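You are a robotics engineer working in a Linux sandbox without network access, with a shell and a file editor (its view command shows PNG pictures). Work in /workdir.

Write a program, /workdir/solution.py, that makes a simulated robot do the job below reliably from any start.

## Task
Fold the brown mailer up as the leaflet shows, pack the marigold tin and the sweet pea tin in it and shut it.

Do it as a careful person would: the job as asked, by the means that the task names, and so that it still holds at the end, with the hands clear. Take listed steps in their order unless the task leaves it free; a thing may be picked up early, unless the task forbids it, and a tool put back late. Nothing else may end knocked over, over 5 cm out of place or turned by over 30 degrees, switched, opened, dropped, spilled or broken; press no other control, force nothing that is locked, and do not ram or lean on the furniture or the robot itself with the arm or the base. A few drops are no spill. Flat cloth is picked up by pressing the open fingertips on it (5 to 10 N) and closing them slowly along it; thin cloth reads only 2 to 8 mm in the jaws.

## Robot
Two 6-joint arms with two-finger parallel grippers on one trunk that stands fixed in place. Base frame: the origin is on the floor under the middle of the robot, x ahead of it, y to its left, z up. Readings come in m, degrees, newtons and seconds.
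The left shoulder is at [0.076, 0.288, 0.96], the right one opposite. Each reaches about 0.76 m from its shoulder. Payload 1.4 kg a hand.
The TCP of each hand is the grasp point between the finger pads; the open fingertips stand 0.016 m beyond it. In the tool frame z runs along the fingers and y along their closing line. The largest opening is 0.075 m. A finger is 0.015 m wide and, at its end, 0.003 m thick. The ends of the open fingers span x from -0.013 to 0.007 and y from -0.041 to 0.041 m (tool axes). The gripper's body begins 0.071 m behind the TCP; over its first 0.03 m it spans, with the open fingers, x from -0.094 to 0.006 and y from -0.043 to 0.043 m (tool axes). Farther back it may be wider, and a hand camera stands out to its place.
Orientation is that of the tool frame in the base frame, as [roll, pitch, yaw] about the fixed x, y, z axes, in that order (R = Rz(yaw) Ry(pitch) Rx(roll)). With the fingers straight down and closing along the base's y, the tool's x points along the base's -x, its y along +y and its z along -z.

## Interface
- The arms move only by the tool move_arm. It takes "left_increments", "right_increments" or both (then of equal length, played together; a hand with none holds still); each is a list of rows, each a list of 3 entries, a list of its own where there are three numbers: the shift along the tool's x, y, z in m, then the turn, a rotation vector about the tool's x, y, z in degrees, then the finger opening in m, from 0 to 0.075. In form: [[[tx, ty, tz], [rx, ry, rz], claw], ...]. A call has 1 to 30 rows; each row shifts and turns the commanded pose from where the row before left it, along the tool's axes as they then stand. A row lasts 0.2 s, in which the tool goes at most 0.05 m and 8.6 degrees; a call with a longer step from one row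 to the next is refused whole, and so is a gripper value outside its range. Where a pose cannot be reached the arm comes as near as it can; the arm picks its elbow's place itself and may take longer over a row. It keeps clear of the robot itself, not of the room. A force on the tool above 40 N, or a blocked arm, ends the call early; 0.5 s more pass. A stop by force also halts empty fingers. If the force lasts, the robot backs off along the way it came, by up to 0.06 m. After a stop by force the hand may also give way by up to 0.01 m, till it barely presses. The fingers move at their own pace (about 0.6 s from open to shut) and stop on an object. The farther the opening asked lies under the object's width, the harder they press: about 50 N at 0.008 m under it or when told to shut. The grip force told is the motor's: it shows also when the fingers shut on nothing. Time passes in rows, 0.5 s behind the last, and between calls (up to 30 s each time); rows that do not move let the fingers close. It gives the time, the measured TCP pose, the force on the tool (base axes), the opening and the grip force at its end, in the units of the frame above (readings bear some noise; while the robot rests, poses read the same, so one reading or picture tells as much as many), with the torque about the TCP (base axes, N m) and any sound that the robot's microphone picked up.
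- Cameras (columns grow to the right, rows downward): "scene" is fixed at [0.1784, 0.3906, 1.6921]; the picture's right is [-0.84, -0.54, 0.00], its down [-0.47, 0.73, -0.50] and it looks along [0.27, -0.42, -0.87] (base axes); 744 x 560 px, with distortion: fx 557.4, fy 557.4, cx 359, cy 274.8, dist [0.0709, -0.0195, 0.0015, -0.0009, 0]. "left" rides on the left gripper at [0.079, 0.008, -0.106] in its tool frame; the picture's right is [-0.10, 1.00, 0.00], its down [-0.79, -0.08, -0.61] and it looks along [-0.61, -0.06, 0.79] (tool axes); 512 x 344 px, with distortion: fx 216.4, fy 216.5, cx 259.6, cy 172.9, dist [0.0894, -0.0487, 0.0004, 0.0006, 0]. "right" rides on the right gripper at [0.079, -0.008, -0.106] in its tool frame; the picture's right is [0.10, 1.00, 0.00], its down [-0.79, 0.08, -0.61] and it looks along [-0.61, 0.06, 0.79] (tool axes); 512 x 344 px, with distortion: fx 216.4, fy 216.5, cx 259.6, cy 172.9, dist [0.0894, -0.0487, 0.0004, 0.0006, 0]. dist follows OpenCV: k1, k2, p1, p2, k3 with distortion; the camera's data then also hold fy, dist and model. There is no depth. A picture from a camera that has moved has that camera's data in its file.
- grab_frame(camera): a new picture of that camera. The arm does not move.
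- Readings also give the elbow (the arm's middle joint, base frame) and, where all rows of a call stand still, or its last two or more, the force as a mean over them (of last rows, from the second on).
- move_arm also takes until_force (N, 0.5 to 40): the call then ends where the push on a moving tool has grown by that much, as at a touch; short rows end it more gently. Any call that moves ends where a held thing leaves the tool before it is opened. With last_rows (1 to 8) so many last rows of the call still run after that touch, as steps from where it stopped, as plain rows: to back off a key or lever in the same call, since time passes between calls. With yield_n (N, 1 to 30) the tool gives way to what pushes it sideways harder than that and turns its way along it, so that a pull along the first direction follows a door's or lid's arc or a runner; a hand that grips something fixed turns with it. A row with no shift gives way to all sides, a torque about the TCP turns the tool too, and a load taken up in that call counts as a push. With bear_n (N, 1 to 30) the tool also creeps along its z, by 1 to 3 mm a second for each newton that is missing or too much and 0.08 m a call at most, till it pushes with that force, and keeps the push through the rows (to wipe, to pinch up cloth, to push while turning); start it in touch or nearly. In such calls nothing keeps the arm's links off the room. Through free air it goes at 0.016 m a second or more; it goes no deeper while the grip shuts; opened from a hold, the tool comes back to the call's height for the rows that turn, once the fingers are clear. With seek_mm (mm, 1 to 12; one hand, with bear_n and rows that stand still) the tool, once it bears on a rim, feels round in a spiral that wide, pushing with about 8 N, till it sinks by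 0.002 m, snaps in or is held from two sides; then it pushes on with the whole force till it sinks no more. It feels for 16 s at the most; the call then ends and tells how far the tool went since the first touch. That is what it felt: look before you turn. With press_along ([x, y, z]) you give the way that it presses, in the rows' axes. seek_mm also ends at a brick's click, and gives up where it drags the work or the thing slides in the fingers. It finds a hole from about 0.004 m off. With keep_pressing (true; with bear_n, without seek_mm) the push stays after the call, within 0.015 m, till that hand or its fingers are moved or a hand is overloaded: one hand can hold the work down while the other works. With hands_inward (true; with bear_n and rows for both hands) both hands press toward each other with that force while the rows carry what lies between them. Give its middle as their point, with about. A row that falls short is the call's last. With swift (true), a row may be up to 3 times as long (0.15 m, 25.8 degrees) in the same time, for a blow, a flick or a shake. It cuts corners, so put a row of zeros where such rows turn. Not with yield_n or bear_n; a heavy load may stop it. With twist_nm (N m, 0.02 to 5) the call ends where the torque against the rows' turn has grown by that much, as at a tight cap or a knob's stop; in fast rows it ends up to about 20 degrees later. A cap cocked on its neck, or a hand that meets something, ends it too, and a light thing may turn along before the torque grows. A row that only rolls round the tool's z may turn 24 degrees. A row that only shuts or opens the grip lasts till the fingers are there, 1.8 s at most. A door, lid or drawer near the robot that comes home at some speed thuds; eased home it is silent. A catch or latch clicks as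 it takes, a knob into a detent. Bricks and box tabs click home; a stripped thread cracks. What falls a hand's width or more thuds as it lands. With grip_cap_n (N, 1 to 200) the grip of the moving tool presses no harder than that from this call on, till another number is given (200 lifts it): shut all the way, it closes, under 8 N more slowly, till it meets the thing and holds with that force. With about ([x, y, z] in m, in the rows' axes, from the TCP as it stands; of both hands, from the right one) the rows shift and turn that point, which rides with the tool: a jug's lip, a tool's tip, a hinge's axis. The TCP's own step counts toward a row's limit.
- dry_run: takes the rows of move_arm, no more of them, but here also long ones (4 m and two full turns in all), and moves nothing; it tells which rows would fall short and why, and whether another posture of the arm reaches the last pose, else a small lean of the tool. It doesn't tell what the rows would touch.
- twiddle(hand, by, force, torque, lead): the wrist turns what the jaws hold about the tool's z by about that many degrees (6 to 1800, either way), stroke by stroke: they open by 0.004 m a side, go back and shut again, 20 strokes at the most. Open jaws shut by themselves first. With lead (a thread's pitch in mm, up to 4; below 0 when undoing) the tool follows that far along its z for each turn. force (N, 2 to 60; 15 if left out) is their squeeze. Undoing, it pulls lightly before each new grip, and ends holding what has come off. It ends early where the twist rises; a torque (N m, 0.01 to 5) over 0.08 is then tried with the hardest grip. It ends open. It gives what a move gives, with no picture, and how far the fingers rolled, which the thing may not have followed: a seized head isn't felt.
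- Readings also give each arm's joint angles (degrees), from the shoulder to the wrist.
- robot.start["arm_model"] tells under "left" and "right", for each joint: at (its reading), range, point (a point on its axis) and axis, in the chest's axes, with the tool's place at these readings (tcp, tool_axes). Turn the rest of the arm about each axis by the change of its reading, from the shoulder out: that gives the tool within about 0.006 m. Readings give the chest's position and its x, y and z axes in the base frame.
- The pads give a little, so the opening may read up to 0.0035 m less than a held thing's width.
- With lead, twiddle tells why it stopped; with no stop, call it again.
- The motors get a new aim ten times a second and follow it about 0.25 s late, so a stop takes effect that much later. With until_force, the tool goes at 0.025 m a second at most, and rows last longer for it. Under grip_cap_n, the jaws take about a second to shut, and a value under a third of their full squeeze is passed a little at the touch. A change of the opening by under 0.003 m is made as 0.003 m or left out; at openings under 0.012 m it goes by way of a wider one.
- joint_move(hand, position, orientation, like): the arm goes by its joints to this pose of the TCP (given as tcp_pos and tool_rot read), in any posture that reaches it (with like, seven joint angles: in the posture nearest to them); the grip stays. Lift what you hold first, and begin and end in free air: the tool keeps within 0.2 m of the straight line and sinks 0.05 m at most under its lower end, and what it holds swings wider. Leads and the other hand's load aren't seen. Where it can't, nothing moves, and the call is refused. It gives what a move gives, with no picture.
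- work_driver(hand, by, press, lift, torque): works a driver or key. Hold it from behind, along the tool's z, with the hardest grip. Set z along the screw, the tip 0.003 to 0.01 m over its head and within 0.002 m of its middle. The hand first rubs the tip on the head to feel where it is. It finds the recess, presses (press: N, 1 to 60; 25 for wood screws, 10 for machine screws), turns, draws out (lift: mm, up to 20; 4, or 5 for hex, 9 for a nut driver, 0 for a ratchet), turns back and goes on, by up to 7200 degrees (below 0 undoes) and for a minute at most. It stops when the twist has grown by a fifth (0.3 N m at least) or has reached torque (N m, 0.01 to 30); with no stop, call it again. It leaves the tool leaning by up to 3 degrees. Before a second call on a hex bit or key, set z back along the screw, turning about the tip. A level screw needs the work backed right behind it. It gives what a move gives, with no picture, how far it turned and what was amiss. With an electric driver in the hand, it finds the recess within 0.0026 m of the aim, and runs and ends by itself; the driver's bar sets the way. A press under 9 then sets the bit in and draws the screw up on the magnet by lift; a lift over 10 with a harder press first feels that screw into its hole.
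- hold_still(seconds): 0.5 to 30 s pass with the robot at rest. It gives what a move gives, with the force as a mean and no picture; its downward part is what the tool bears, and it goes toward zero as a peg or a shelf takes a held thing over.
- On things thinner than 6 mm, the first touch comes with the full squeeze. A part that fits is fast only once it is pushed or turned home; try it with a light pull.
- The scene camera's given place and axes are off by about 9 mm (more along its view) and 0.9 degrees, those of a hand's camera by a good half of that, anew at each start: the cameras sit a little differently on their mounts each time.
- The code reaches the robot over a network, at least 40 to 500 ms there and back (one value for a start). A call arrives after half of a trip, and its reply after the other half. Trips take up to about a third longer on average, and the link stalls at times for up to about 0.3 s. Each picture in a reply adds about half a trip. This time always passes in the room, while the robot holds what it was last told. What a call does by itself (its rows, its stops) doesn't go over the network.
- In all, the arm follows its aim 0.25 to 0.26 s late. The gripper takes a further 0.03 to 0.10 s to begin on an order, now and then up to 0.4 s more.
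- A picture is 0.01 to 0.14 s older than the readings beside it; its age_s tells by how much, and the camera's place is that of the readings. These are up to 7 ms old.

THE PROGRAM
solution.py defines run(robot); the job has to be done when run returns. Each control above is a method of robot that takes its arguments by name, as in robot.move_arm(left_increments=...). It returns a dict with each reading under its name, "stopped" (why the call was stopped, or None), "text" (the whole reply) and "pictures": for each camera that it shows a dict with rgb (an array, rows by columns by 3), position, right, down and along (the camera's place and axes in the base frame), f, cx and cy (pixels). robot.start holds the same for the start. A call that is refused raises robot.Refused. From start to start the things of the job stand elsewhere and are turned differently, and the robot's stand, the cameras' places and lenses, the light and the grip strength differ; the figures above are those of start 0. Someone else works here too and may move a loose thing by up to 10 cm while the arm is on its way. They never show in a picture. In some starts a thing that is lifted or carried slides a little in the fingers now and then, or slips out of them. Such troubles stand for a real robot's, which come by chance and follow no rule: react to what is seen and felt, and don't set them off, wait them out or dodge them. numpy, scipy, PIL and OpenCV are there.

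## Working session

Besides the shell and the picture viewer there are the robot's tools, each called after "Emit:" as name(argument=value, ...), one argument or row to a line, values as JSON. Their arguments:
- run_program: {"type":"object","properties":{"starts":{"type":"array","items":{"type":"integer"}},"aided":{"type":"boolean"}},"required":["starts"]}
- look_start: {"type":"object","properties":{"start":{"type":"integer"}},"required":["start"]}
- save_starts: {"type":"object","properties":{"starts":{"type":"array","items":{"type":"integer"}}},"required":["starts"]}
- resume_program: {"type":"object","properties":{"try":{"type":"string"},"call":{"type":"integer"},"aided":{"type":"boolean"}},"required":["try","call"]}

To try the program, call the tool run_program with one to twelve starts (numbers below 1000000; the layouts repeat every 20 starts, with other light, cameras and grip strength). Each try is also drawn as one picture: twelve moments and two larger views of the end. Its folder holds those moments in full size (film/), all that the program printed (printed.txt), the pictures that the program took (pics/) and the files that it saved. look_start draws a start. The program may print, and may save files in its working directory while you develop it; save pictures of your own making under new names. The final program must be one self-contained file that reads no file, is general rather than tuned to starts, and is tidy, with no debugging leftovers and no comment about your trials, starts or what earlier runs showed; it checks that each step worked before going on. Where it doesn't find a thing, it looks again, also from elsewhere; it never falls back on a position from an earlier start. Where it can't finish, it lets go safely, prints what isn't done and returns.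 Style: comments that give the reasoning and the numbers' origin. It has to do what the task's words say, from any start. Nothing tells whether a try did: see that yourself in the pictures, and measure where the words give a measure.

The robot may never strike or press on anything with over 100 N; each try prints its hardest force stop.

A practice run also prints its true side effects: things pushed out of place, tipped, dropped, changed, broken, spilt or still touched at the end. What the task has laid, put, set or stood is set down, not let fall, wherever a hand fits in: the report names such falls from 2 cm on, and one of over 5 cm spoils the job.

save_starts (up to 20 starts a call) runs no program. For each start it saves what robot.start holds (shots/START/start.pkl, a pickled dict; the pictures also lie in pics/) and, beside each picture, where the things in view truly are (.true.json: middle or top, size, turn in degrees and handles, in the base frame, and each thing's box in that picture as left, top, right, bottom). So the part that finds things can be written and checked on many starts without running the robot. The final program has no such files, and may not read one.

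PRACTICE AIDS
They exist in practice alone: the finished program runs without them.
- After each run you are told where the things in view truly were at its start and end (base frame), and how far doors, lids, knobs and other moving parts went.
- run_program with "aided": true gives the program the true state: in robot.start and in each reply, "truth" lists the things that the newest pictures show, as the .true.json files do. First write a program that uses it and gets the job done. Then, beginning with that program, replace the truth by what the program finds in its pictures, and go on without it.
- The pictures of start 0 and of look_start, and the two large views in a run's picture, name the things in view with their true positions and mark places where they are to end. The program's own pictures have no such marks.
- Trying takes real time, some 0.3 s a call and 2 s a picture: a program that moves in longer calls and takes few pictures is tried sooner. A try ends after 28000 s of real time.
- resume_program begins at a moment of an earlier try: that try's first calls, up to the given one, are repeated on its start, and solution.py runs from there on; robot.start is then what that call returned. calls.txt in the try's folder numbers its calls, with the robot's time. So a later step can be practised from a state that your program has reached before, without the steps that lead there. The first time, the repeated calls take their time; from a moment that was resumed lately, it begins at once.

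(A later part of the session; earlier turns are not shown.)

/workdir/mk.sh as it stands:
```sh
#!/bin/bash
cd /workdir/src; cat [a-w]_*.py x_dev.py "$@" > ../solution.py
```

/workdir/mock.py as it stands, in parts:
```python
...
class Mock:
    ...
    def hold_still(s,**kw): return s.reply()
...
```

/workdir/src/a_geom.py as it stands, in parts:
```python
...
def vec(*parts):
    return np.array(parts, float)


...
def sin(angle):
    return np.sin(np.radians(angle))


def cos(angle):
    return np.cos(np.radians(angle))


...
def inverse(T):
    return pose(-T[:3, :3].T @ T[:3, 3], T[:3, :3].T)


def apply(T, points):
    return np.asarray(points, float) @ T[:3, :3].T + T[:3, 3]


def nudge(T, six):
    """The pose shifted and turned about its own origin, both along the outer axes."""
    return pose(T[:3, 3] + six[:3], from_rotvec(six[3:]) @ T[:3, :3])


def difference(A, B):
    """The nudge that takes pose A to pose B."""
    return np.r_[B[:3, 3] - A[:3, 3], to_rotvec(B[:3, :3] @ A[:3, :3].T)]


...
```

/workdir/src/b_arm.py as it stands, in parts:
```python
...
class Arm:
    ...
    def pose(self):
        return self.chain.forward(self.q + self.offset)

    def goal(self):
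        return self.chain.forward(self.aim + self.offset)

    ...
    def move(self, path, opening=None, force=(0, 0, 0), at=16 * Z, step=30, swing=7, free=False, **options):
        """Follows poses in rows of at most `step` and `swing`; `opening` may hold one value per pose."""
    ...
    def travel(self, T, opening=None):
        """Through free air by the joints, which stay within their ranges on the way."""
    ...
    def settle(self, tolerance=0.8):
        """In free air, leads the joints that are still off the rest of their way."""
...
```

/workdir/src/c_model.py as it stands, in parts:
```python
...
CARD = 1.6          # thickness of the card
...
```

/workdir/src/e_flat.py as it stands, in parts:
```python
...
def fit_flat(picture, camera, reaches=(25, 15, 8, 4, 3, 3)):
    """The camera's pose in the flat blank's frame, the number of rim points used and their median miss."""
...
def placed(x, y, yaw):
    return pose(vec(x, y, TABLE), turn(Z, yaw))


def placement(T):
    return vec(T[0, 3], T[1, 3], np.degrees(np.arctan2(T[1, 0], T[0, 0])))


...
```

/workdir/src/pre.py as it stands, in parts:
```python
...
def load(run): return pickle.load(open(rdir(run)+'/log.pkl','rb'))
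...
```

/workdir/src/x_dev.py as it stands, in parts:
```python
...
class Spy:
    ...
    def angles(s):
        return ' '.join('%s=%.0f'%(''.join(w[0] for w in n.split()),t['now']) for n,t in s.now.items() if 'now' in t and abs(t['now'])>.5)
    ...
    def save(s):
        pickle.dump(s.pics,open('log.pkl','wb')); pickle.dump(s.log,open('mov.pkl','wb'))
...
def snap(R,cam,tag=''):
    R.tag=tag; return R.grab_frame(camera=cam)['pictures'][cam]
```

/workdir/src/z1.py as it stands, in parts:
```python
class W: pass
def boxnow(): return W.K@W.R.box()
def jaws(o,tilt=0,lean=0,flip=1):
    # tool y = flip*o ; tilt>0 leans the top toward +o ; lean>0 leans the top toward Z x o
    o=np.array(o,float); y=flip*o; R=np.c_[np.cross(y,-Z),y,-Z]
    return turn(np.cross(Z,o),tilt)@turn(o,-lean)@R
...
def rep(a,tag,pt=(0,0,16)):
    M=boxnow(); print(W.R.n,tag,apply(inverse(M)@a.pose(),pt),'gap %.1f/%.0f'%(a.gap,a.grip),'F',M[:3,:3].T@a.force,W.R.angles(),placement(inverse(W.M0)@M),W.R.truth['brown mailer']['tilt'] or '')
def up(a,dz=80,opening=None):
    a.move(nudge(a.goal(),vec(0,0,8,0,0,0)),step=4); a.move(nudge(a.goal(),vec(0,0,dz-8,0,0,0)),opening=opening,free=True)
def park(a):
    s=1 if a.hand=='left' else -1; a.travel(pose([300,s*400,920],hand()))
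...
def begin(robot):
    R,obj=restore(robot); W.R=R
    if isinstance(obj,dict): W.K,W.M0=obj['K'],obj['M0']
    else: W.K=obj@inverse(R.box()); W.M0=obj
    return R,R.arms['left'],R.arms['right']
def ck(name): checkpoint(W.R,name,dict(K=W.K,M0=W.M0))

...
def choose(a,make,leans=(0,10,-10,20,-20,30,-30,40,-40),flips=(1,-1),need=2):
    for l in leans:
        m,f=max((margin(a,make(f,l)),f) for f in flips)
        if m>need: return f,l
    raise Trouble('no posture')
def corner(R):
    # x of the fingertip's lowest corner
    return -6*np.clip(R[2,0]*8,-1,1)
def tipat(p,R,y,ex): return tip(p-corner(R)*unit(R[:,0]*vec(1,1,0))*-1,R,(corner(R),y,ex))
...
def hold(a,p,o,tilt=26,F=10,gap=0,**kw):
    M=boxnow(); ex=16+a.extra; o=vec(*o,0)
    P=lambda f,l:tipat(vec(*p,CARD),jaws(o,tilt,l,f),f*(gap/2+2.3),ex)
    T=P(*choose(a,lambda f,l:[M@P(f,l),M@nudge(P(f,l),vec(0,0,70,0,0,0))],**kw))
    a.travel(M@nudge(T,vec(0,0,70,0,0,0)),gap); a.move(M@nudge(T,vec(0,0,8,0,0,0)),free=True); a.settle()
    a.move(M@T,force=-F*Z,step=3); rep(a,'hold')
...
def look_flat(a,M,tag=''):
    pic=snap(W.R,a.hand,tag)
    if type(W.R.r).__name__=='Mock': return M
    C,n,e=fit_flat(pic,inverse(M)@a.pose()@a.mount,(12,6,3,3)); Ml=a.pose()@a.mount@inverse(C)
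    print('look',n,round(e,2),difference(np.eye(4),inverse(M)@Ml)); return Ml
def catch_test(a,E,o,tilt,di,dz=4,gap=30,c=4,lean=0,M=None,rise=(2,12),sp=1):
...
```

View /workdir/start0/pics/000_scene.png

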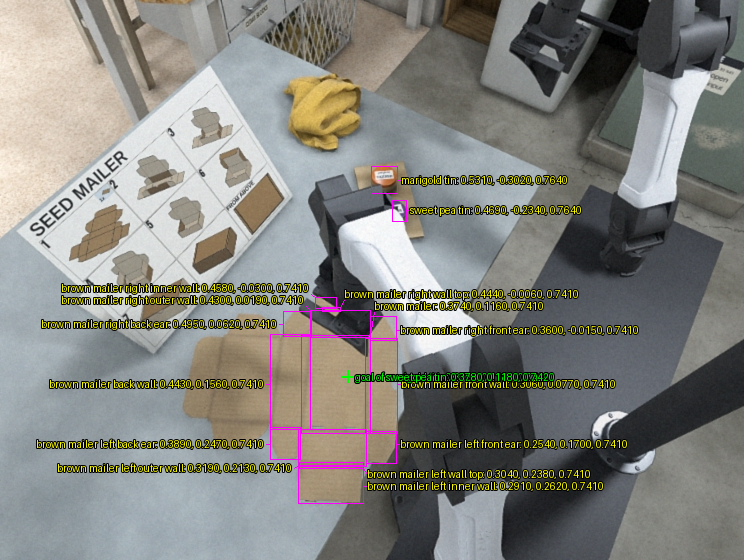

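```bash
cd /workdir; ls runs/027_start17 runs/027_start17/pics runs/027_start17/film; cat runs/027_start17/printed.txt; python3 - <<'E'
import json
d=json.load(open('/workdir/shots/17/pics/000_scene.true.json')) if 0 else None
import glob
f=sorted(glob.glob('/workdir/shots/17/pics/*.true.json')); print(f)
for t in json.load(open(f[-1])) if isinstance(json.load(open(f[-1])),list) else json.load(open(f[-1]))['things']: print(t)
E
```

```text
runs/027_start17:
calls.txt
film
film.png
log.pkl
mov.pkl
pics
printed.txt
solution.py

runs/027_start17/film:
00_105s.png
01_111s.png
02_118s.png
03_136s.png
04_152s.png
05_173s.png
06_184s.png
07_206s.png
08_233s.png
09_259s.png
10_275s.png
11_303s.png

runs/027_start17/pics:
078_scene.json
078_scene.png
088_right.json
088_right.png
65 hold [-0.5 33.   2.7] gap 0.0/38 F [-0.6  1.2 11.5]  [-53.    6.4  68.6] 
look 96 0.25 [-0.5  1.5 -2.6  0.3 -0.1  0.4]
t8 di7 l0 [-1.1 -0.3] -7|0 [0.4 1.2] -1|0 [ 4.7 10.7] 2|1 [ 4.7 10.7] 2|1
t8 di4 l0 [-5.9 -0.3] -6|1 [0.9 3. ] 2|-0 [ 3.5 10.2] -4|-0 [ 3.5 10.2] -4|-0
t8 di11 l0 [-1.1 -0.3] -6|-0 [0.6 1.1] -3|0 [5.  7.5] 1|0 [5.  7.5] 1|0
t4 di7 l0 [-3.6 -0.1] -10|-0 [0.4 1.3] 2|0 [2.4 6.6] 1|0 [2.4 6.6] 1|0
t14 di7 l0 [-2.6 -0. ] -8|0 [0.6 1.3] 2|0 [4.2 9. ] 0|0 [4.2 9. ] 0|0
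t20 di7 l0 [-3.9  0.1] -8|0 [0.7 1.5] 1|0 [4.7 8.8] 2|0 [4.7 8.8] 2|0
t8 di7 l15 [-0.5  0.4] -8|0 [0.5 1.9] 2|0 [2.7 6.7] 2|1 [2.7 6.7] 2|1
t8 di7 l-10 [-5.8 -0.5] -6|1 [0.6 1. ] -2|0 [ 4.2 10.1] -0|1 [ 4.2 10.1] -0|1
t14 di11 l0 [-4.3 -0.2] -7|1 [0.7 1.4] -2|1 [1.1 6. ] -1|6 [1.1 6. ] -1|6
t14 di4 l0 [-2.9 -0. ] -7|1 [-0.  2.] -1|1 [ 3.1 10.6] -1|1 [ 3.1 10.6] -1|1
[353.9 116.  -10.3]
['/workdir/shots/17/pics/000_left.true.json', '/workdir/shots/17/pics/000_right.true.json', '/workdir/shots/17/pics/000_scene.true.json']
{'name': 'brown mailer', 'centre': [0.356, 0.076, 0.741], 'size': [0.171, 0.107, 0.002], 'yaw': -77.0, 'tilt': 0, 'foot_top_z': [0.74, 0.742], 'box': [367, 325, 470, 416]}
{'name': 'marigold tin', 'centre': [0.4, -0.254, 0.764], 'size': [0.053, 0.053, 0.026], 'yaw': -82.0, 'tilt': 0, 'foot_top_z': [0.751, 0.777], 'box': [379, 229, 408, 246]}
{'name': 'brown mailer inside', 'top': [0.36, 0.076, 0.742], 'size': [0.132, 0.081], 'yaw': -77.0}
{'name': 'sweet pea tin', 'centre': [0.49, -0.235, 0.764], 'size': [0.053, 0.053, 0.026], 'yaw': -74.0, 'tilt': 0, 'foot_top_z': [0.751, 0.777], 'box': [328, 223, 358, 250]}
{'name': 'brown mailer front wall', 'centre': [0.279, 0.058, 0.741], 'moves': 'turns', 'axis': [-0.23, 0.97, 0.0], 'pivot': [0.304, 0.063, 0.741], 'now': 0.0, 'shut_open': [90.0, 0.0], 'box': [438, 322, 507, 407]}
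{'name': 'brown mailer left front ear', 'centre': [0.256, 0.162, 0.741], 'handles': [[0.256, 0.18, 0.741]], 'moves': 'turns', 'axis': [0.97, 0.23, 0.0], 'pivot': [0.259, 0.139, 0.741], 'now': -0.0, 'shut_open': [90.0, 0.0], 'box': [471, 402, 512, 435]}
{'name': 'brown mailer left outer wall', 'centre': [0.331, 0.185, 0.741], 'moves': 'turns', 'axis': [0.97, 0.23, 0.0], 'pivot': [0.337, 0.159, 0.741], 'now': -0.0, 'shut_open': [90.0, 0.0], 'box': [388, 406, 482, 448]}
{'name': 'brown mailer left wall top', 'centre': [0.324, 0.212, 0.741], 'moves': 'turns', 'axis': [0.97, 0.23, 0.0], 'pivot': [0.325, 0.21, 0.741], 'now': 0.0, 'shut_open': [90.0, 0.0], 'box': [398, 437, 481, 451]}
{'name': 'brown mailer back wall', 'centre': [0.434, 0.094, 0.741], 'moves': 'turns', 'axis': [0.23, -0.97, 0.0], 'pivot': [0.408, 0.088, 0.741], 'now': -0.0, 'shut_open': [90.0, 0.0], 'box': [333, 333, 388, 420]}
{'name': 'brown mailer left back ear', 'centre': [0.408, 0.197, 0.741], 'handles': [[0.4, 0.214, 0.741]], 'moves': 'turns', 'axis': [0.97, 0.23, 0.0], 'pivot': [0.415, 0.175, 0.741], 'now': 0.0, 'shut_open': [90.0, 0.0], 'box': [349, 415, 393, 448]}
{'name': 'brown mailer right front ear', 'centre': [0.304, -0.046, 0.741], 'handles': [[0.312, -0.063, 0.741]], 'moves': 'turns', 'axis': [-0.97, -0.23, 0.0], 'pivot': [0.297, -0.024, 0.741], 'now': -0.0, 'shut_open': [90.0, 0.0], 'box': [432, 304, 470, 326]}
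{'name': 'brown mailer right outer wall', 'centre': [0.381, -0.034, 0.741], 'moves': 'turns', 'axis': [-0.97, -0.23, 0.0], 'pivot': [0.376, -0.008, 0.741], 'now': -0.0, 'shut_open': [90.0, 0.0], 'box': [362, 304, 438, 331]}
{'name': 'brown mailer left inner wall', 'centre': [0.318, 0.239, 0.741], 'handles': [[0.314, 0.257, 0.741]], 'moves': 'turns', 'axis': [0.97, 0.23, 0.0], 'pivot': [0.324, 0.214, 0.741], 'now': 0.0, 'shut_open': [90.0, 0.0], 'box': [398, 440, 491, 486]}
{'name': 'seed tin board', 'centre': [0.445, -0.244, 0.745], 'size': [0.11, 0.2, 0.011], 'yaw': -78.0, 'tilt': 0, 'foot_top_z': [0.74, 0.751], 'box': [311, 225, 429, 265]}
{'name': 'brown mailer right wall top', 'centre': [0.388, -0.061, 0.741], 'moves': 'turns', 'axis': [-0.97, -0.23, 0.0], 'pivot': [0.387, -0.059, 0.741], 'now': 0.0, 'shut_open': [90.0, 0.0], 'box': [364, 303, 428, 311]}
{'name': 'brown mailer right back ear', 'centre': [0.456, -0.011, 0.741], 'handles': [[0.456, -0.029, 0.741]], 'moves': 'turns', 'axis': [-0.97, -0.23, 0.0], 'pivot': [0.453, 0.012, 0.741], 'now': 0.0, 'shut_open': [90.0, 0.0], 'box': [334, 313, 366, 335]}
```

```bash
cd /workdir; cat > src/t3.py <<'E'
def run(robot):
    R,L,Rt=begin(robot)
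    try:
        hold(L,(0,30),(0,1))
        a=Rt; M=boxnow()
        T=M@tipat(vec(25,-110,25),jaws((0,-1,0),8,0,-1),-15,16); a.travel(T,30); M2=look_flat(a,M); M=placed(*placement(M2))
        for tilt,di,lean in((14,15,0),(8,15,0),(20,15,0),(14,20,0),(8,20,0),(20,20,0),(26,15,0),(14,25,0),(4,20,0),(14,15,15),(14,20,15),(14,20,-10)):
            catch_test(a,(25,-105.4),(0,-1),tilt,di,lean=lean,M=M,rise=(2,10))
        print(placement(boxnow()))
    finally: R.save()
E
./mk.sh y_ck.py z1.py t3.py; python3 mock.py | cut -c1-200
```

```text
mock ok ['t14 di15 l0 [15.6 -7.4] 0|0 [20.   9.7] 0|0 [19.9 17.7] 0|0 [19.9 17.7] 0|0', 't8 di15 l0 [15.5 -7.4] 0|0 [20.   9.7] 0|0 [19.9 17.7] 0|0 [19.9 17.7] 0|0', 't20 di15 l0 [15.6 -7.3] 0|0 [19.9
```

Emit:
resume_program(
  try="024_start17",
  call=59,
  aided=true,
)

```text
start 17: the program ran to its end; ended at 363 s after 140 calls; force stops 0; side effects: wj mailer is still touched; picture: runs/028_start17/film.png
truly, at the start (base frame, m): brown mailer middle [0.356, 0.076, 0.741], turned -77.0 degrees; marigold tin middle [0.4, -0.254, 0.764], turned -82.0 degrees; brown mailer inside top [0.36, 0.076, 0.742], turned -77.0 degrees; sweet pea tin middle [0.49, -0.235, 0.764], turned -74.0 degrees; brown mailer front wall middle [0.279, 0.058, 0.741], turned to 0.0 degrees (shut 90.0, open 0.0); brown mailer left front ear middle [0.256, 0.162, 0.741], turned to -0.0 degrees (shut 90.0, open 0.0); brown mailer left outer wall middle [0.331, 0.185, 0.741], turned to -0.0 degrees (shut 90.0, open 0.0); brown mailer left wall top middle [0.324, 0.212, 0.741], turned to 0.0 degrees (shut 90.0, open 0.0); brown mailer back wall middle [0.434, 0.094, 0.741], turned to -0.0 degrees (shut 90.0, open 0.0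); brown mailer left back ear middle [0.408, 0.197, 0.741], turned to 0.0 degrees (shut 90.0, open 0.0); brown mailer right front ear middle [0.304, -0.046, 0.741], turned to -0.0 degrees (shut 90.0, open 0.0); brown mailer right outer wall middle [0.381, -0.034, 0.741], turned to -0.0 degrees (shut 90.0, open 0.0); brown mailer left inner wall middle [0.318, 0.239, 0.741], turned to 0.0 degrees (shut 90.0, open 0.0); seed tin board middle [0.445, -0.244, 0.745], turned -78.0 degrees; brown mailer right wall top middle [0.388, -0.061, 0.741], turned to 0.0 degrees (shut 90.0, open 0.0); brown mailer right back ear middle [0.456, -0.011, 0.741], turned to 0.0 degrees (shut 90.0, open 0.0)
truly, at the end (base frame, m): brown mailer middle [0.351, 0.129, 0.741], turned -8.0 degrees; marigold tin middle [0.4, -0.254, 0.764], turned -82.0 degrees; brown mailer inside top [0.351, 0.133, 0.742], turned -8.0 degrees; sweet pea tin middle [0.49, -0.235, 0.764], turned -74.0 degrees; brown mailer front wall middle [0.34, 0.051, 0.742], turned to 1.2 degrees (shut 90.0, open 0.0); brown mailer back wall middle [0.362, 0.208, 0.741], turned to 0.0 degrees (shut 90.0, open 0.0); brown mailer right front ear middle [0.445, 0.038, 0.742], turned to 0.1 degrees (shut 90.0, open 0.0); brown mailer left back ear middle [0.256, 0.221, 0.741], turned to 0.3 degrees (shut 90.0, open 0.0); brown mailer right back ear middle [0.467, 0.192, 0.741], turned to 0.1 degrees (shut 90.0, open 0.0); brown mailer left outer wall middle [0.24, 0.145, 0.741], turned to 0.1 degrees (shut 90.0, open 0.0); brown mailer right outer wall middle [0.461, 0.114, 0.741], turned to 0.0 degrees (shut 90.0, open 0.0); brown mailer lid middle [0.372, 0.286, 0.741], turned to -0.0 degrees (shut 90.0, open 0.0); brown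 mailer left front ear middle [0.234, 0.067, 0.742], turned to -0.0 degrees (shut 90.0, open 0.0); brown mailer left wall top middle [0.212, 0.149, 0.741], turned to -0.0 degrees (shut 90.0, open 0.0); brown mailer right wall top middle [0.489, 0.11, 0.741], turned to 0.0 degrees (shut 90.0, open 0.0); brown mailer left lid wing middle [0.277, 0.301, 0.741], turned to 0.0 degrees (shut 90.0, open 0.0)
truly, parts that move: brown mailer front wall turns from 90 (shut) to 0 (open) degrees: 0 at the start, 0 to 5 on the way, 1.2 at the end; brown mailer left front ear turns from 90 (shut) to 0 (open) degrees: -0 at the start, -0 to -0 on the way, -0 at the end; brown mailer left outer wall turns from 90 (shut) to 0 (open) degrees: -0 at the start, -0 to 0.1 on the way, 0.1 at the end; brown mailer left wall top turns from 90 (shut) to 0 (open) degrees: 0 at the start, 0 to 0 on the way, -0 at the end; brown mailer back wall turns from 90 (shut) to 0 (open) degrees: -0 at the start, -0 to -0 on the way, 0 at the end; brown mailer left back ear turns from 90 (shut) to 0 (open) degrees: 0 at the start, 0 to 0.4 on the way, 0.3 at the end; brown mailer right front ear turns from 90 (shut) to 0 (open) degrees: -0 at the start, -0 to 0.1 on the way, 0.1 at the end; brown mailer right outer wall turns from 90 (shut) to 0 (open) degrees: -0 at the start, -0 to -0 on the way, 0 at the end
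66 hold [-0.9 33.6  2.8] gap 0.0/37 F [-2.   0.  10.9]  [-53.    6.4  68.6] 
look 100 0.24 [-0.5  1.2 -2.8  0.4 -0.   0.5]
t14 di15 l0 [-3.6 -0.1] -7|0 [1.5 1.6] -5|0 [12.6  9.7] -1|0 [12.6  9.7] -1|0
t8 di15 l0 [-2.7 -0.3] -11|0 [1.4 1.2] -3|0 [1.3 3.9] -2|2 [1.3 3.9] -2|3
t20 di15 l0 [-0.6  0. ] -8|1 [1.6 1.6] -3|1 [1.6 3.3] -3|2 [1.6 3.3] -3|2
t14 di20 l0 [-1.5 -0.1] -9|1 [2.  1.3] -3|1 [2.1 3. ] -2|2 [2.1 3. ] -2|3
t8 di20 l0 [-0.8 -0.6] -7|-0 [1.7 1.4] -4|0 [1.8 4.8] -3|4 [1.8 4.8] -3|4
t20 di20 l0 [1.5 0. ] -7|1 [2.1 1.4] -5|1 [1.9 2.6] -2|1 [1.9 2.6] -2|1
t26 di15 l0 [-0.9  0.1] -8|1 [1.7 1.4] -5|0 [1.5 2.9] -1|0 [1.5 2.9] -1|0
t14 di25 l0 [-1.7 -0.2] -13|0 [2.6 1.3] -3|0 [2.4 2.1] -4|0 [2.4 2.1] -4|1
t4 di20 l0 [1.5 1.3] -9|-0 [19.9  3.7] 3|-0 [19.9  9.2] 2|-0 [19.9  9.2] 2|-0
t14 di15 l15 [1.5 0.6] -7|-0 [1.6 2.2] -3|0 [7.2 6.3] -2|1 [7.2 6.3] -2|1
t14 di20 l15 [1.8 0.7] -8|1 [2.  2.3] -1|1 [2.1 6. ] -2|5 [2.1 6. ] -2|5
t14 di20 l-10 [-3.7 -0.4] -8|1 [2.5 1.3] -2|0 [2.6 3. ] -1|2 [2.6 3. ] -1|2
[354.9 115.9 -10.3]
```

```bash
cd /workdir; cat >> src/z1.py <<'E'
def catch2(a,M,E,o,L,tilt=12,di=20,gap=30,c=4,dz=4,top=20,also=(),**kw):
    E=vec(*E,0); o=vec(*o,0); ex=16+a.extra
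    Q=lambda f,l,p,t=tilt,g=gap:tipat(vec(*p),jaws(o,t,l,f),f*g/2,ex)
    f,l=choose(a,lambda f,l:[M@Q(f,l,E+c*o)]+[M@Q(f,l,p,t) for p,t in also],**kw); pt=vec(corner(Q(f,l,E)[:3,:3]),f*gap/2,ex)
    P=lambda p,t=tilt,g=gap:M@Q(f,l,p,t,g)
    def at(): d=apply(inverse(M)@a.pose(),pt)-E; return vec(-d@o,d[2])
    a.travel(P(E+c*o+50*Z),gap); a.move(P(E+c*o+8*Z),free=True); a.settle()
    a.move(P(E+c*o-dz*Z),step=3); a.move(P(E-di*o-dz*Z),step=3); a.move(P(E-di*o+2*Z),step=1); out=[at()]
    z=2
    for k in range(6):
        now=at()
        if now[1]>top-3: break
        z+=min(8,top-now[1]); zz=min(top,now[1]+8); a.move(P(E-(di+(L-np.sqrt(L*L-zz*zz))-max(0,zz-8)*.5)*o+z*Z),step=2); out.append(at())
    print('catch',f,l,*out,W.R.angles())
    return P,pt
def arc(P,H,o,r,a0,a1,t0,t1=None,n=None):
    n=n or int(abs(a1-a0)/8)+1; o=vec(*o,0); H=vec(*H,.8); t1=t0 if t1 is None else t1; r0,r1=(r,r) if np.isscalar(r) else r
    return [P(H+rr*(cos(x)*o+sin(x)*Z)+.8*(sin(x)*o-cos(x)*Z),t) for x,t,rr in zip(np.linspace(a0,a1,n+1),np.linspace(t0,t1,n+1),np.linspace(r0,r1,n+1))][1:]
E
cat > src/t3.py <<'E'
def run(robot):
    R,L,Rt=begin(robot)
    try:
        hold(L,(0,38),(0,1))
        a=Rt; M=boxnow()
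        T=M@tipat(vec(25,-110,25),jaws((0,-1,0),8,0,-1),-15,16); a.travel(T,30); M2=look_flat(a,M); M=placed(*placement(M2))
        H=(25,-53.5); o=(0,-1)
        P,pt=catch2(a,M,(25,-105.4),o,52,also=[((25,-15,4),26)])
        a.move(arc(P,H,o,40,30,60,12),step=6); rep(a,'60',pt)
        a.move(arc(P,H,o,40,60,90,12,20),step=6); rep(a,'90',pt)
        a.move(arc(P,H,o,40,90,35,20),step=6); rep(a,'rest',pt)
        a.move(arc(P,H,o,40,35,120,20,26),step=6); rep(a,'120',pt); snap(R,'scene')
        a.move(arc(P,H,o,40,120,45,26),step=6); rep(a,'rest',pt)
        a.move(arc(P,H,o,40,45,130,26),step=6); rep(a,'130',pt)
        up(L,70); park(L); rep(a,'alone',pt)
        a.move(arc(P,H,o,40,130,150,26),step=6); rep(a,'150',pt)
        a.move(arc(P,H,o,40,150,60,26),step=6); rep(a,'rest',pt)
        a.move(arc(P,H,o,40,60,165,26),step=6); rep(a,'165',pt)
        a.move(arc(P,H,o,40,165,178,26),step=3,force=-3*Z); rep(a,'178',pt); snap(R,'scene')
        a.move(arc(P,H,o,40,178,70,26),step=6); rep(a,'rest',pt)
        R.hold_still(seconds=20); rep(a,'rest20',pt)
        up(a,70); park(a); snap(R,'scene'); ck('front')
    finally: R.save()
E
./mk.sh y_ck.py z1.py t3.py; python3 mock.py | cut -c1-300
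```

```text
mock ok ['catch -1 0 [25.   9.8] [20.  15.4] [22.8 22.4] ', 'CK front 92']
```

Emit:
resume_program(
  try="024_start17",
  call=59,
  aided=true,
)

```text
start 17: the program ran to its end; ended at 200 s after 38 calls; force stops 0; side effects: none; picture: runs/029_start17/film.png
truly, at the start (base frame, m): brown mailer middle [0.356, 0.076, 0.741], turned -77.0 degrees; marigold tin middle [0.4, -0.254, 0.764], turned -82.0 degrees; brown mailer inside top [0.36, 0.076, 0.742], turned -77.0 degrees; sweet pea tin middle [0.49, -0.235, 0.764], turned -74.0 degrees; brown mailer front wall middle [0.279, 0.058, 0.741], turned to 0.0 degrees (shut 90.0, open 0.0); brown mailer left front ear middle [0.256, 0.162, 0.741], turned to -0.0 degrees (shut 90.0, open 0.0); brown mailer left outer wall middle [0.331, 0.185, 0.741], turned to -0.0 degrees (shut 90.0, open 0.0); brown mailer left wall top middle [0.324, 0.212, 0.741], turned to 0.0 degrees (shut 90.0, open 0.0); brown mailer back wall middle [0.434, 0.094, 0.741], turned to -0.0 degrees (shut 90.0, open 0.0); brown mailer left back ear middle [0.408, 0.197, 0.741], turned to 0.0 degrees (shut 90.0, open 0.0); brown mailer right front ear middle [0.304, -0.046, 0.741], turned to -0.0 degrees (shut 90.0, open 0.0); brown mailer right outer wall middle [0.381, -0.034, 0.741], turned to -0.0 degrees (shut 90.0, open 0.0); brown mailer left inner wall middle [0.318, 0.239, 0.741], turned to 0.0 degrees (shut 90.0, open 0.0); seed tin board middle [0.445, -0.244, 0.745], turned -78.0 degrees; brown mailer right wall top middle [0.388, -0.061, 0.741], turned to 0.0 degrees (shut 90.0, open 0.0); brown mailer right back ear middle [0.456, -0.011, 0.741], turned to 0.0 degrees (shut 90.0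, open 0.0)
truly, at the end (base frame, m): brown mailer middle [0.35, 0.129, 0.741], turned -8.0 degrees; marigold tin middle [0.4, -0.254, 0.764], turned -82.0 degrees; brown mailer inside top [0.351, 0.133, 0.742], turned -8.0 degrees; sweet pea tin middle [0.49, -0.235, 0.764], turned -74.0 degrees; brown mailer tuck flap middle [0.383, 0.36, 0.741], turned to 0.0 degrees (shut 90.0, open 0.0); brown mailer left lid wing middle [0.277, 0.301, 0.741], turned to 0.0 degrees (shut 90.0, open 0.0); brown mailer lid middle [0.372, 0.285, 0.741], turned to 0.0 degrees (shut 90.0, open 0.0); seed tin board middle [0.445, -0.244, 0.745], turned -78.0 degrees; brown mailer left back ear middle [0.256, 0.221, 0.741], turned to 0.4 degrees (shut 90.0, open 0.0); brown mailer back wall middle [0.361, 0.208, 0.741], turned to -0.0 degrees (shut 90.0, open 0.0); brown mailer right lid wing middle [0.468, 0.273, 0.741], turned to 0.0 degrees (shut 90.0, open 0.0); brown mailer left outer wall middle [0.239, 0.145, 0.741], turned to 0.1 degrees (shut 90.0, open 0.0); brown mailer left wall top middle [0.211, 0.149, 0.741], turned to -0.0 degrees (shut 90.0, open 0.0); brown mailer left inner wall middle [0.184, 0.153, 0.741], turned to -0.0 degrees (shut 90.0, open 0.0); brown mailer right back ear middle [0.467, 0.191, 0.741], turned to 0.1 degrees (shut 90.0, open 0.0); brown mailer right outer wall middle [0.461, 0.113, 0.741], turned to 0.0 degrees (shut 90.0, open 0.0)
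truly, parts that move: brown mailer front wall turns from 90 (shut) to 0 (open) degrees: 0 at the start, 0 to 0.8 on the way, 0.7 at the end; brown mailer left front ear turns from 90 (shut) to 0 (open) degrees: -0 at the start, -0 to -0 on the way, 0 at the end; brown mailer left outer wall turns from 90 (shut) to 0 (open) degrees: -0 at the start, -0 to 0.1 on the way, 0.1 at the end; brown mailer left wall top turns from 90 (shut) to 0 (open) degrees: 0 at the start, 0 to 0 on the way, -0 at the end; brown mailer back wall turns from 90 (shut) to 0 (open) degrees: -0 at the start, -0 to -0 on the way, -0 at the end; brown mailer left back ear turns from 90 (shut) to 0 (open) degrees: 0 at the start, 0 to 0.4 on the way, 0.4 at the end; brown mailer right front ear turns from 90 (shut) to 0 (open) degrees: -0 at the start, -0 to 0.1 on the way, 0.1 at the end; brown mailer right outer wall turns from 90 (shut) to 0 (open) degrees: -0 at the start, -0 to -0 on the way, 0 at the end
64 hold [-0.1 40.2  2.5] gap 0.0/37 F [-2.4  0.7 12.4]  [-53.    6.4  68.6] 
look 114 0.25 [-0.9  0.8 -2.4  0.3  0.   0.6]
catch -1 0 [2.3 1.3] [2.1 2.3] [15.8 17.2] fw=1
77 60 [ 27.5 -71.4  36.1] gap 30.5/0 F [-3.8 -5.1  0.4] fw=1 [-53.    6.4  68.6] 
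78 90 [ 24.3 -54.1  40.5] gap 30.5/0 F [ 3.6  4.5 -2.1] fw=1 [-53.    6.4  68.6] 
79 rest [ 24.1 -86.5  20. ] gap 30.5/0 F [-1.5  0.3  0.7] fw=1 [-53.    6.4  68.6] 
80 120 [ 25.8 -30.6  36.8] gap 30.5/0 F [ 3.4  2.  -0.1] fw=1 [-53.    6.4  68.6] 
82 rest [ 25.3 -81.8  28.2] gap 30.5/0 F [ 1.1  3.1 -0.7] fw=1 [-53.    6.4  68.6] 
83 130 [ 25.1 -25.   32.2] gap 30.5/0 F [-4.8 -6.9  1.6] fw=1 [-53.    6.4  68.6] 
86 alone [ 25.1 -25.   32.2] gap 30.5/0 F [-4.8 -6.9  1.6] fw=1 [-53.    6.4  68.6] 
87 150 [ 24.2 -18.4  21.4] gap 30.5/0 F [-2.9 -4.9  2.1] fw=1 [-53.    6.4  68.6] 
88 rest [ 25.2 -73.   33.8] gap 30.5/0 F [ 2.4  3.1 -1.6] fw=1 [-53.    6.4  68.6] 
89 165 [ 25.2 -14.9  12.2] gap 30.5/0 F [-3.  -5.5  2.2] fw=1 [-53.    6.4  68.6] 
90 178 [ 23.9 -16.6   2.4] gap 30.5/0 F [-1.9 -5.2  4.8] fw=1 [-53.    6.4  68.6] 
92 rest [ 24.9 -67.   36. ] gap 30.5/0 F [ 3.1  5.  -1.1] fw=1 [-53.    6.4  68.6] 
93 rest20 [ 24.9 -67.   36. ] gap 30.5/0 F [ 3.1  5.  -1.1] fw=1 [-53.    6.4  68.6] 
CK front 97
```

```bash
cd /workdir; cat >> src/z1.py <<'E'
def catch_fine(a,E,o,tilt,di,M,dz=4,gap=30,c=4,lean=0,zs=(-2,0,2,4,6,8,10,12,14,16),name='front wall'):
    E=vec(*E,0); o=vec(*o,0); ex=16+a.extra
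    Q=lambda f,l,p,t=tilt,g=gap:tipat(vec(*p),jaws(o,t,l,f),f*g/2,ex)
    f,l=choose(a,lambda f,l:[M@Q(f,l,E+c*o)],leans=(lean,)); pt=vec(corner(Q(f,l,E)[:3,:3]),f*gap/2,ex)
    P=lambda p:M@Q(f,l,p); out=[]
    def note():
        d=apply(inverse(M)@a.pose(),pt)-E; ang=W.R.truth[name]['now']; e=d
        if type(W.R.r).__name__!='Mock':
            pic=snap(W.R,a.hand); C,n,er=fit_flat(pic,inverse(M)@a.pose()@a.mount,(6,3,3)); e=apply(C@inverse(a.mount),pt)-E
        out.append('(%.1f %.1f|%.1f %.1f|%.1f)'%(-d@o,d[2],-e@o,e[2],ang)); return -d@o<7 and ang<7
    a.move(P(E+c*o+8*Z),gap,free=True); a.settle(); note()
    a.move(P(E+c*o-dz*Z),step=3); note()
    a.move(P(E-di*o-dz*Z),step=3); note()
    for z in zs:
        a.move(P(E-di*o+z*Z),step=1)
        if not note(): break
    print('t%d di%d l%d'%(tilt,di,lean),*out)
    a.move(P(E+8*o+14*Z),step=4)
E
cat > src/t3.py <<'E'
def run(robot):
    R,L,Rt=begin(robot)
    try:
        hold(L,(0,38),(0,1))
        a=Rt; M=boxnow()
        T=M@tipat(vec(25,-110,25),jaws((0,-1,0),8,0,-1),-15,16); a.travel(T,30); M2=look_flat(a,M); M=placed(*placement(M2))
        for tilt,di in((12,20),(3,16),(8,16),(20,20),(-4,16)):
            catch_fine(a,(25,-105.4),(0,-1),tilt,di,M)
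    finally: R.save()
E
./mk.sh y_ck.py z1.py t3.py; python3 mock.py | cut -c1-100
```

```text
mock ok ['t12 di20 l0 (-2.7 13.3|-2.7 13.3|0.0) (-7.1 -9.3|-7.1 -9.3|0.0) (20.5 -7.4|20.5 -7.4|0.0) 
```

Emit:
resume_program(
  try="024_start17",
  call=59,
  aided=true,
)

```text
start 17: the program ran to its end; ended at 238 s after 114 calls; force stops 0; side effects: wj mailer is still touched; picture: runs/030_start17/film.png
truly, at the start (base frame, m): brown mailer middle [0.356, 0.076, 0.741], turned -77.0 degrees; marigold tin middle [0.4, -0.254, 0.764], turned -82.0 degrees; brown mailer inside top [0.36, 0.076, 0.742], turned -77.0 degrees; sweet pea tin middle [0.49, -0.235, 0.764], turned -74.0 degrees; brown mailer front wall middle [0.279, 0.058, 0.741], turned to 0.0 degrees (shut 90.0, open 0.0); brown mailer left front ear middle [0.256, 0.162, 0.741], turned to -0.0 degrees (shut 90.0, open 0.0); brown mailer left outer wall middle [0.331, 0.185, 0.741], turned to -0.0 degrees (shut 90.0, open 0.0); brown mailer left wall top middle [0.324, 0.212, 0.741], turned to 0.0 degrees (shut 90.0, open 0.0); brown mailer back wall middle [0.434, 0.094, 0.741], turned to -0.0 degrees (shut 90.0, open 0.0); brown mailer left back ear middle [0.408, 0.197, 0.741], turned to 0.0 degrees (shut 90.0, open 0.0); brown mailer right front ear middle [0.304, -0.046, 0.741], turned to -0.0 degrees (shut 90.0, open 0.0); brown mailer right outer wall middle [0.381, -0.034, 0.741], turned to -0.0 degrees (shut 90.0, open 0.0); brown mailer left inner wall middle [0.318, 0.239, 0.741], turned to 0.0 degrees (shut 90.0, open 0.0); seed tin board middle [0.445, -0.244, 0.745], turned -78.0 degrees; brown mailer right wall top middle [0.388, -0.061, 0.741], turned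 to 0.0 degrees (shut 90.0, open 0.0); brown mailer right back ear middle [0.456, -0.011, 0.741], turned to 0.0 degrees (shut 90.0, open 0.0)
truly, at the end (base frame, m): brown mailer middle [0.35, 0.13, 0.741], turned -8.0 degrees; marigold tin middle [0.4, -0.254, 0.764], turned -82.0 degrees; brown mailer inside top [0.351, 0.134, 0.742], turned -8.0 degrees; sweet pea tin middle [0.49, -0.235, 0.764], turned -74.0 degrees; brown mailer back wall middle [0.361, 0.209, 0.741], turned to 0.0 degrees (shut 90.0, open 0.0); brown mailer front wall middle [0.339, 0.051, 0.741], turned to -0.0 degrees (shut 90.0, open 0.0); brown mailer right front ear middle [0.445, 0.038, 0.741], turned to 0.1 degrees (shut 90.0, open 0.0); brown mailer right back ear middle [0.467, 0.192, 0.741], turned to 0.1 degrees (shut 90.0, open 0.0); brown mailer left back ear middle [0.256, 0.222, 0.741], turned to 0.3 degrees (shut 90.0, open 0.0); brown mailer lid middle [0.372, 0.286, 0.741], turned to -0.0 degrees (shut 90.0, open 0.0); brown mailer right outer wall middle [0.461, 0.114, 0.741], turned to 0.0 degrees (shut 90.0, open 0.0); brown mailer left outer wall middle [0.24, 0.145, 0.741], turned to 0.1 degrees (shut 90.0, open 0.0); brown mailer left front ear middle [0.234, 0.067, 0.741], turned to 0.0 degrees (shut 90.0, open 0.0); brown mailer right wall top middle [0.489, 0.11, 0.741], turned to 0.0 degrees (shut 90.0, open 0.0); brown mailer left wall top middle [0.211, 0.149, 0.741], turned to -0.0 degrees (shut 90.0, open 0.0); brown mailer right lid wing middle [0.468, 0.275, 0.741], turned to 0.0 degrees (shut 90.0, open 0.0)
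truly, parts that move: brown mailer front wall turns from 90 (shut) to 0 (open) degrees: 0 at the start, 0 to 4.7 on the way, -0 at the end; brown mailer left front ear turns from 90 (shut) to 0 (open) degrees: -0 at the start, -0 to -0 on the way, 0 at the end; brown mailer left outer wall turns from 90 (shut) to 0 (open) degrees: -0 at the start, -0 to 0.1 on the way, 0.1 at the end; brown mailer left wall top turns from 90 (shut) to 0 (open) degrees: 0 at the start, 0 to 0 on the way, -0 at the end; brown mailer back wall turns from 90 (shut) to 0 (open) degrees: -0 at the start, -0 to -0 on the way, 0 at the end; brown mailer left back ear turns from 90 (shut) to 0 (open) degrees: 0 at the start, 0 to 0.4 on the way, 0.3 at the end; brown mailer right front ear turns from 90 (shut) to 0 (open) degrees: -0 at the start, -0 to 0.1 on the way, 0.1 at the end; brown mailer right outer wall turns from 90 (shut) to 0 (open) degrees: -0 at the start, -0 to -0 on the way, 0 at the end
63 hold [ 0.6 41.8  2.7] gap 0.0/37 F [-1.8  0.1 11.7]  [-53.    6.4  68.6] 
look 111 0.26 [-0.9  0.5 -3.5  0.2 -0.1  0.5]
t12 di20 l0 (-3.7 8.0|-4.5 9.9|0.0) (-4.9 -0.4|-5.3 2.2|0.0) (-2.6 -0.3|-4.9 2.4|0.0) (3.1 0.7|-0.2 2.2|-0.0) (3.2 0.9|-0.1 2.3|0.0) (3.2 0.9|-0.2 2.2|0.0) (3.2 1.1|-0.2 2.1|0.0) (2.9 1.3|-0.1 2.4|0.1) (2.9 1.6|-0.2 2.7|0.2) (3.1 2.5|-0.0 2.4|1.1) (3.0 2.7|0.0 2.3|1.4) (2.8 4.6|0.0 2.9|3.1) (2.9 6.1|0.1 3.1|4.7)
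t3 di16 l0 (-4.4 7.8|-5.6 9.3|0.6) (-6.6 -0.2|-7.0 3.6|-0.0) (1.9 1.4|-0.2 4.6|-0.0) (9.1 3.0|7.2 3.9|-0.0)
t8 di16 l0 (-6.2 7.1|-6.2 9.6|-0.0) (-7.1 -0.4|-7.3 1.6|-0.0) (-4.5 -0.3|-6.7 1.3|-0.0) (2.3 1.5|-0.1 3.2|0.2) (2.4 1.8|-0.1 3.5|0.2) (2.4 2.0|-0.1 2.9|0.3) (2.6 2.2|-0.1 2.8|0.4) (2.5 2.7|-0.1 3.5|1.0) (10.5 8.8|8.4 9.7|1.0)
t20 di20 l0 (-4.4 8.0|-6.2 9.9|1.0) (-5.4 -0.2|-6.2 1.7|1.0) (-3.0 -0.2|-6.1 2.1|1.0) (3.1 1.2|-0.2 2.8|0.6) (3.2 1.7|-0.1 2.5|0.7) (3.1 1.6|-0.2 2.6|0.7) (3.3 2.0|-0.3 3.1|1.1) (3.2 2.3|-0.3 2.7|1.2) (3.4 2.9|-0.2 2.8|1.6) (3.5 4.7|-0.1 3.1|3.4) (3.4 4.9|-0.1 3.4|3.5) (13.8 13.8|12.2 13.5|0.7)
t-4 di16 l0 (-3.9 8.4|-5.1 9.7|0.7) (-4.5 3.4|-5.6 7.4|-0.0) (-0.2 5.9|-2.3 8.5|-0.0) (19.2 5.9|17.5 5.7|-0.0)
```

```bash
cd /workdir; for r in 019 020 021 022; do echo == $r; cut -c1-150 runs/${r}_start17/printed.txt | head -24; done
```

```text
== 019
54 down [-198.7   -0.9   -1.3] gap 74.9/0 F [-1.2 -3.1 11.2]  [0. 0. 0.] 
55 closed [-193.2   -0.9   -0.8] gap 67.4/7 F [-2.9 -2.   8.6]  [0. 0. 0.] 
56 tilt10 [-192.5   -0.7   12.7] gap 66.5/2 F [-3.4 -2.3  6.6] liw=7 lwt=8 [0. 0. 0.] 
57 tilt35 [-176.7   -0.9   39.8] gap 62.4/0 F [-3.1 -1.8  7.7]  [-1.   0.2  0. ] 
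62 rest [-153.2    2.1   84.5] gap 74.9/0 F [ 1.9  0.8 -3.1]  [-1.   0.2  0. ] 
69 down [ -30.  -111.5   -0.9] gap 74.9/0 F [ 1.2  0.5 10. ]  [-1.   0.2  0. ] 
70 closed [ -31.  -104.4   -0.6] gap 67.4/6 F [-1.5 -4.   8.9]  [0. 0. 0.] 
71 tilt10 [ -31.3 -103.7   13.5] gap 66.7/3 F [-1.1 -4.7  7.4] fw=16 [0. 0. 0.] 
72 tilt25 [-31.2 -96.1  30.4] gap 62.6/0 F [-1.7 -3.7  7.2] fw=3 [0. 0. 0.] 
77 rest [-29.4 -69.5  79.8] gap 74.9/0 F [-0.3  0.5 -1.3] fw=3 [0. 0. 0.] 
UNREACH {1: np.float64(-2667.434758343329), -1: np.float64(-68.79878075806351)}
Traceback (most recent call last):
  File "solution.py", line 516, in run
    lift_edge(L,(-20,257),(0,1),47,45,tag='tuck',pics=True)
    ~~~~~~~~~^^^^^^^^^^^^^^^^^^^^^^^^^^^^^^^^^^^^^^^^^^^^^^
  File "solution.py", line 494, in lift_edge
    a.travel(M@nudge(T,vec(0,0,60,0,0,0)),75); a.move(M@nudge(T,vec(0,0,10,0,0,0)),free=True); a.settle(); snap(W.R,a.hand,tag+' above')
    ~~~~~~~~^^^^^^^^^^^^^^^^^^^^^^^^^^^^^^^^^
  File "solution.py", line 213, in travel
    raise Trouble(f"the {self.hand} arm cannot reach its place")
== 020
54 down [-199.     1.    -1.5] gap 74.9/0 F [-2.1 -2.1 12. ]  [0. 0. 0.] 
55 closed [-193.5    0.9   -1.1] gap 67.0/6 F [-3.6 -1.3  9.8]  [0. 0. 0.] 
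56 capped [-193.5    0.9   -1.1] gap 67.0/6 F [-3.9 -1.4  9.3]  [0. 0. 0.] 
57 tilt10 [-193.3    1.1   13.3] gap 66.5/4 F [-2.6 -0.9 11.1] liw=8 lwt=8 [0. 0. 0.] 
58 tilt28 [-173.9   -1.2   24.4] gap 25.9/0 F [-2.8 -2.5  7.8]  [-2.9  0.7 -1.2] 
59 tilt40 [-160.8   -0.1   23.9] gap 0.0/33 F [-5.  -3.9  4.4]  [-4.9  1.2 -1.2] 
64 rest [-154.9    3.9   88.8] gap 74.6/0 F [ 1.3  0.8 -1.6]  [ 2.9 -0.7 -0.7] 
70 down [ -32.6 -112.7   -0.1] gap 74.4/0 F [-2.6 -2.3 10.4]  [ 2.9 -0.7 -0.7] 
71 closed [ -33.7 -105.5   -0.6] gap 66.7/5 F [-0.8 -5.  10.4]  [ 3.9 -0.9 -0.7] 
72 capped [ -33.6 -105.5   -0.6] gap 66.7/5 F [-2.1 -5.4 10.3]  [ 3.9 -0.9 -0.7] 
73 tilt10 [-33.3 -97.8  11.4] gap 47.5/0 F [-2.3 -3.2 10.3]  [ 4.4 -3.1 -0.7] 
74 tilt18 [-33.4 -85.8  14.9] gap 20.4/0 F [-1.3 -1.2  4.2]  [ 5.2 -8.4 -0.7] 
75 tilt25 [-32.6 -77.4  16.9] gap 0.0/6 F [-2.4 -1.3  4.3]  [  5.2 -12.5  -0.6] 
80 rest [-31.1 -67.6  76.8] gap 74.9/0 F [-1.  -1.  -1.9]  [ 3.9 -5.  -0.7] 
UNREACH {1: np.float64(-940.4827495024899), -1: np.float64(-1419.8785642957564)}
87 down [-129.6  169.7    0.7] gap 74.9/0 F [-1.  -2.  12.4]  [ 3.9 -5.  -0.7] 
88 closed [-121.8  169.4    0.9] gap 66.7/4 F [-3.5 -5.4  9.7]  [ 3.  -4.8 -0.7] 
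89 capped [-121.7  169.4    1.1] gap 66.7/4 F [-2.2 -4.1 10.7]  [ 3.  -4.8 -0.7] 
90 tilt10 [-102.6  168.3   11.4] gap 19.2/1 F [-2.9 -8.4  8.8]  [-3.4 -1.3  0. ] 
Traceback (most recent call last):
== 021
54 dragged [-29.3  21.3   3.8] gap 74.9/0 F [3.4 0.2 5.8]  [-49.8   2.5   7.1] 
[349.8 112.1 -71.9]
CK rot 58
65 hold [ 2.8 32.8  4.9] gap 0.0/41 F [-3.4 -2.7 11.4]  [-50.    1.6   7.1] 
Traceback (most recent call last):
  File "solution.py", line 552, in run
    M,f,pt,P=catch(a,(25,-105.4),(0,-1)); ow=M[:3,:3]@o; H=vec(25,-53.5,.8)
             ~~~~~^^^^^^^^^^^^^^^^^^^^^^
  File "solution.py", line 541, in catch
    a.travel(M@P(f,E+c*o+50*Z),gap); a.move(M@P(f,E+c*o+8*Z),free=True); a.settle()
    ~~~~~~~~^^^^^^^^^^^^^^^^^^^^^^^
  File "solution.py", line 215, in travel
    self.move([self.chain.forward(self.offset + q_k) for q_k in np.linspace(self.aim, q, count + 1)[1:]],
    ~~~~~~~~~^^^^^^^^^^^^^^^^^^^^^^^^^^^^^^^^^^^^^^^^^^^^^^^^^^^^^^^^^^^^^^^^^^^^^^^^^^^^^^^^^^^^^^^^^^^^
  File "solution.py", line 205, in move
    self.send(rows, options)
    ~~~~~~~~~^^^^^^^^^^^^^^^
  File "solution.py", line 224, in send
== 022
Traceback (most recent call last):
  File "solution.py", line 549, in run
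    drag(L,(335,150,0),spot=(168,0)); park(L); snap(R,'scene'); ck('rot')
    ~~~~^^^^^^^^^^^^^^^^^^^^^^^^^^^^
  File "solution.py", line 525, in drag
    a.travel(M@nudge(T,vec(0,0,60,0,0,0)),75); a.move(M@nudge(T,vec(0,0,8,0,0,0)),free=True); a.settle()
    ~~~~~~~~^^^^^^^^^^^^^^^^^^^^^^^^^^^^^^^^^
  File "solution.py", line 213, in travel
    raise Trouble(f"the {self.hand} arm cannot reach its place")
<run_path>.Trouble: the left arm cannot reach its place
```

```bash
cd /workdir; cat >> src/z1.py <<'E'
def pinch(a,M,E,o,L,names,stages,c=5,F=12,bias=1,lean=None,quiet=False,back=None):
    # stages: (tilt inward, gap)
    E=vec(*E,0); o=vec(*o,0); ex=16+a.extra; g0=75-c-4
    I=E-g0*o+CARD*Z
    def Q(f,l,gap,t,I=I): return tipat(I,jaws(o,t,l,f),-f*gap/2,ex)
    t0=-1.2+bias
    f,l=choose(a,lambda f,l:[M@Q(f,l,75,t0),M@Q(f,l,60,-stages[-1][0])],**({} if lean is None else dict(leans=(lean,))))
    out=[]
    def note():
        d=apply(inverse(M)@a.pose(),vec(corner(Q(f,l,75,0)[:3,:3]),f*a.gap/2,ex))-E
        out.append('(%.1f %.1f g%.1f/%.0f %s)'%(-d@o,d[2],a.gap,a.grip,'+'.join('%.0f'%W.R.truth[n]['now'] for n in names)))
    T=Q(f,l,75,t0,E+(c-75)*o+CARD*Z)
    if np.linalg.norm(difference(a.goal(),M@T)[:3])>50: a.travel(M@nudge(T,vec(0,0,50,0,0,0)),75)
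    a.move(M@nudge(T,vec(0,0,9,0,0,0)),75,free=True); a.settle()
    a.move(M@T,force=-F*Z,step=3); note()
    a.move(M@Q(f,l,g0,t0,E+(c-75)*o+CARD*Z),opening=g0,force=-F*Z,step=2); note(); I0=E+(c-75)*o+CARD*Z; last=t0
    for t,dg in stages:
        g=g0-dg; at=vec(0,-f*g/2,16)
        if abs(g-a.opening)>1: a.move(M@Q(f,l,g,last,I0+dg*o),opening=g,force=-.7*F*Z,at=at,step=5)
        a.move(M@Q(f,l,g,-t,I0+dg*o),force=-.7*F*Z,at=at,swing=2.5); last=-t; note()
    a.move(M@Q(f,l,75,last,I0+dg*o),opening=75,force=-4*Z,at=at,step=8)
    a.move(nudge(a.goal(),vec(0,0,12,0,0,0)),step=4); note()
    print('pinch',f,l,'F',F,'b',bias,*out)
def flatten(a,M,p):
    T=a.goal(); T=pose(apply(M,vec(*p,0)),T[:3,:3]); T=T@pose(vec(0,0,-16))
    a.move(nudge(T,vec(0,0,15,0,0,0)),0); a.move(T,force=-4*Z,step=5); a.move(nudge(T,vec(0,0,20,0,0,0)),step=6)
E
cat > src/t3.py <<'E'
def run(robot):
    R,L,Rt=begin(robot)
    try:
        a=Rt
        for F,b,l in((12,1,0),(12,0,0),(12,2,0),(16,1,0),(8,1,0),(12,1,15),(12,1,-10),(12,2,25)):
            M=boxnow(); pinch(a,M,(25,-105.4),(0,-1),52,['front wall'],[(6,0)],F=F,bias=b,lean=l); flatten(a,M,(25,-90))
        pinch(a,boxnow(),(25,-105.4),(0,-1),52,['front wall'],[(8,0),(16,3.2),(24,6.4)])
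        up(a,60); park(a)
        a=L
        pinch(a,boxnow(),(0,257),(0,1),47,['tuck flap','lid','back wall'],[(8,0),(16,3.2),(24,6.4)])
        up(a,60); park(a); snap(R,'scene')
    finally: R.save()
E
./mk.sh y_ck.py z1.py t3.py; python3 mock.py | cut -c1-100
```

```text
 0) (-21.5 -36.8 g66.0/0 0) (-14.8 -19.9 g66.0/0 0) (-2.6 28.8 g75.0/0 0)
pinch -1 0 F 16 b 1 (-41.8 -47.2 g75.0/0 0) (-29.1 -46.6 g66.0/0 0) (-21.5 -27.8 g66.0/0 0) (-2.6 28
pinch -1 0 F 8 b 1 (-24.4 -26.1 g75.0/0 0) (-11.6 -24.7 g66.0/0 0) (-8.1 -11.8 g66.0/0 0) (-2.6 28.8

Traceback (most recent call last):
  File "/workdir/mock.py", line 31, in <module>
    with contextlib.redirect_stdout(b): g['run'](Mock())
                                        ~~~~~~~~^^^^^^^^
  File "/workdir/solution.py", line 645, in run
    M=boxnow(); pinch(a,M,(25,-105.4),(0,-1),52,['front wall'],[(6,0)],F=F,bias=b,lean=l); flatten(a
                ~~~~~^^^^^^^^^^^^^^^^^^^^^^^^^^^^^^^^^^^^^^^^^^^^^^^^^^^^^^^^^^^^^^^^^^^^
  File "/workdir/solution.py", line 620, in pinch
    f,l=choose(a,lambda f,l:[M@Q(f,l,75,t0),M@Q(f,l,60,-stages[-1][0])],**({} if lean is None else d
        ~~~~~~^^^^^^^^^^^^^^^^^^^^^^^^^^^^^^^^^^^^^^^^^^^^^^^^^^^^^^^^^^^^^^^^^^^^^^^^^^^^^^^^^^^^^^
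  File "/workdir/solution.py", line 526, in choose
    raise Trouble('no posture')
<run_path>.Trouble: no posture
```

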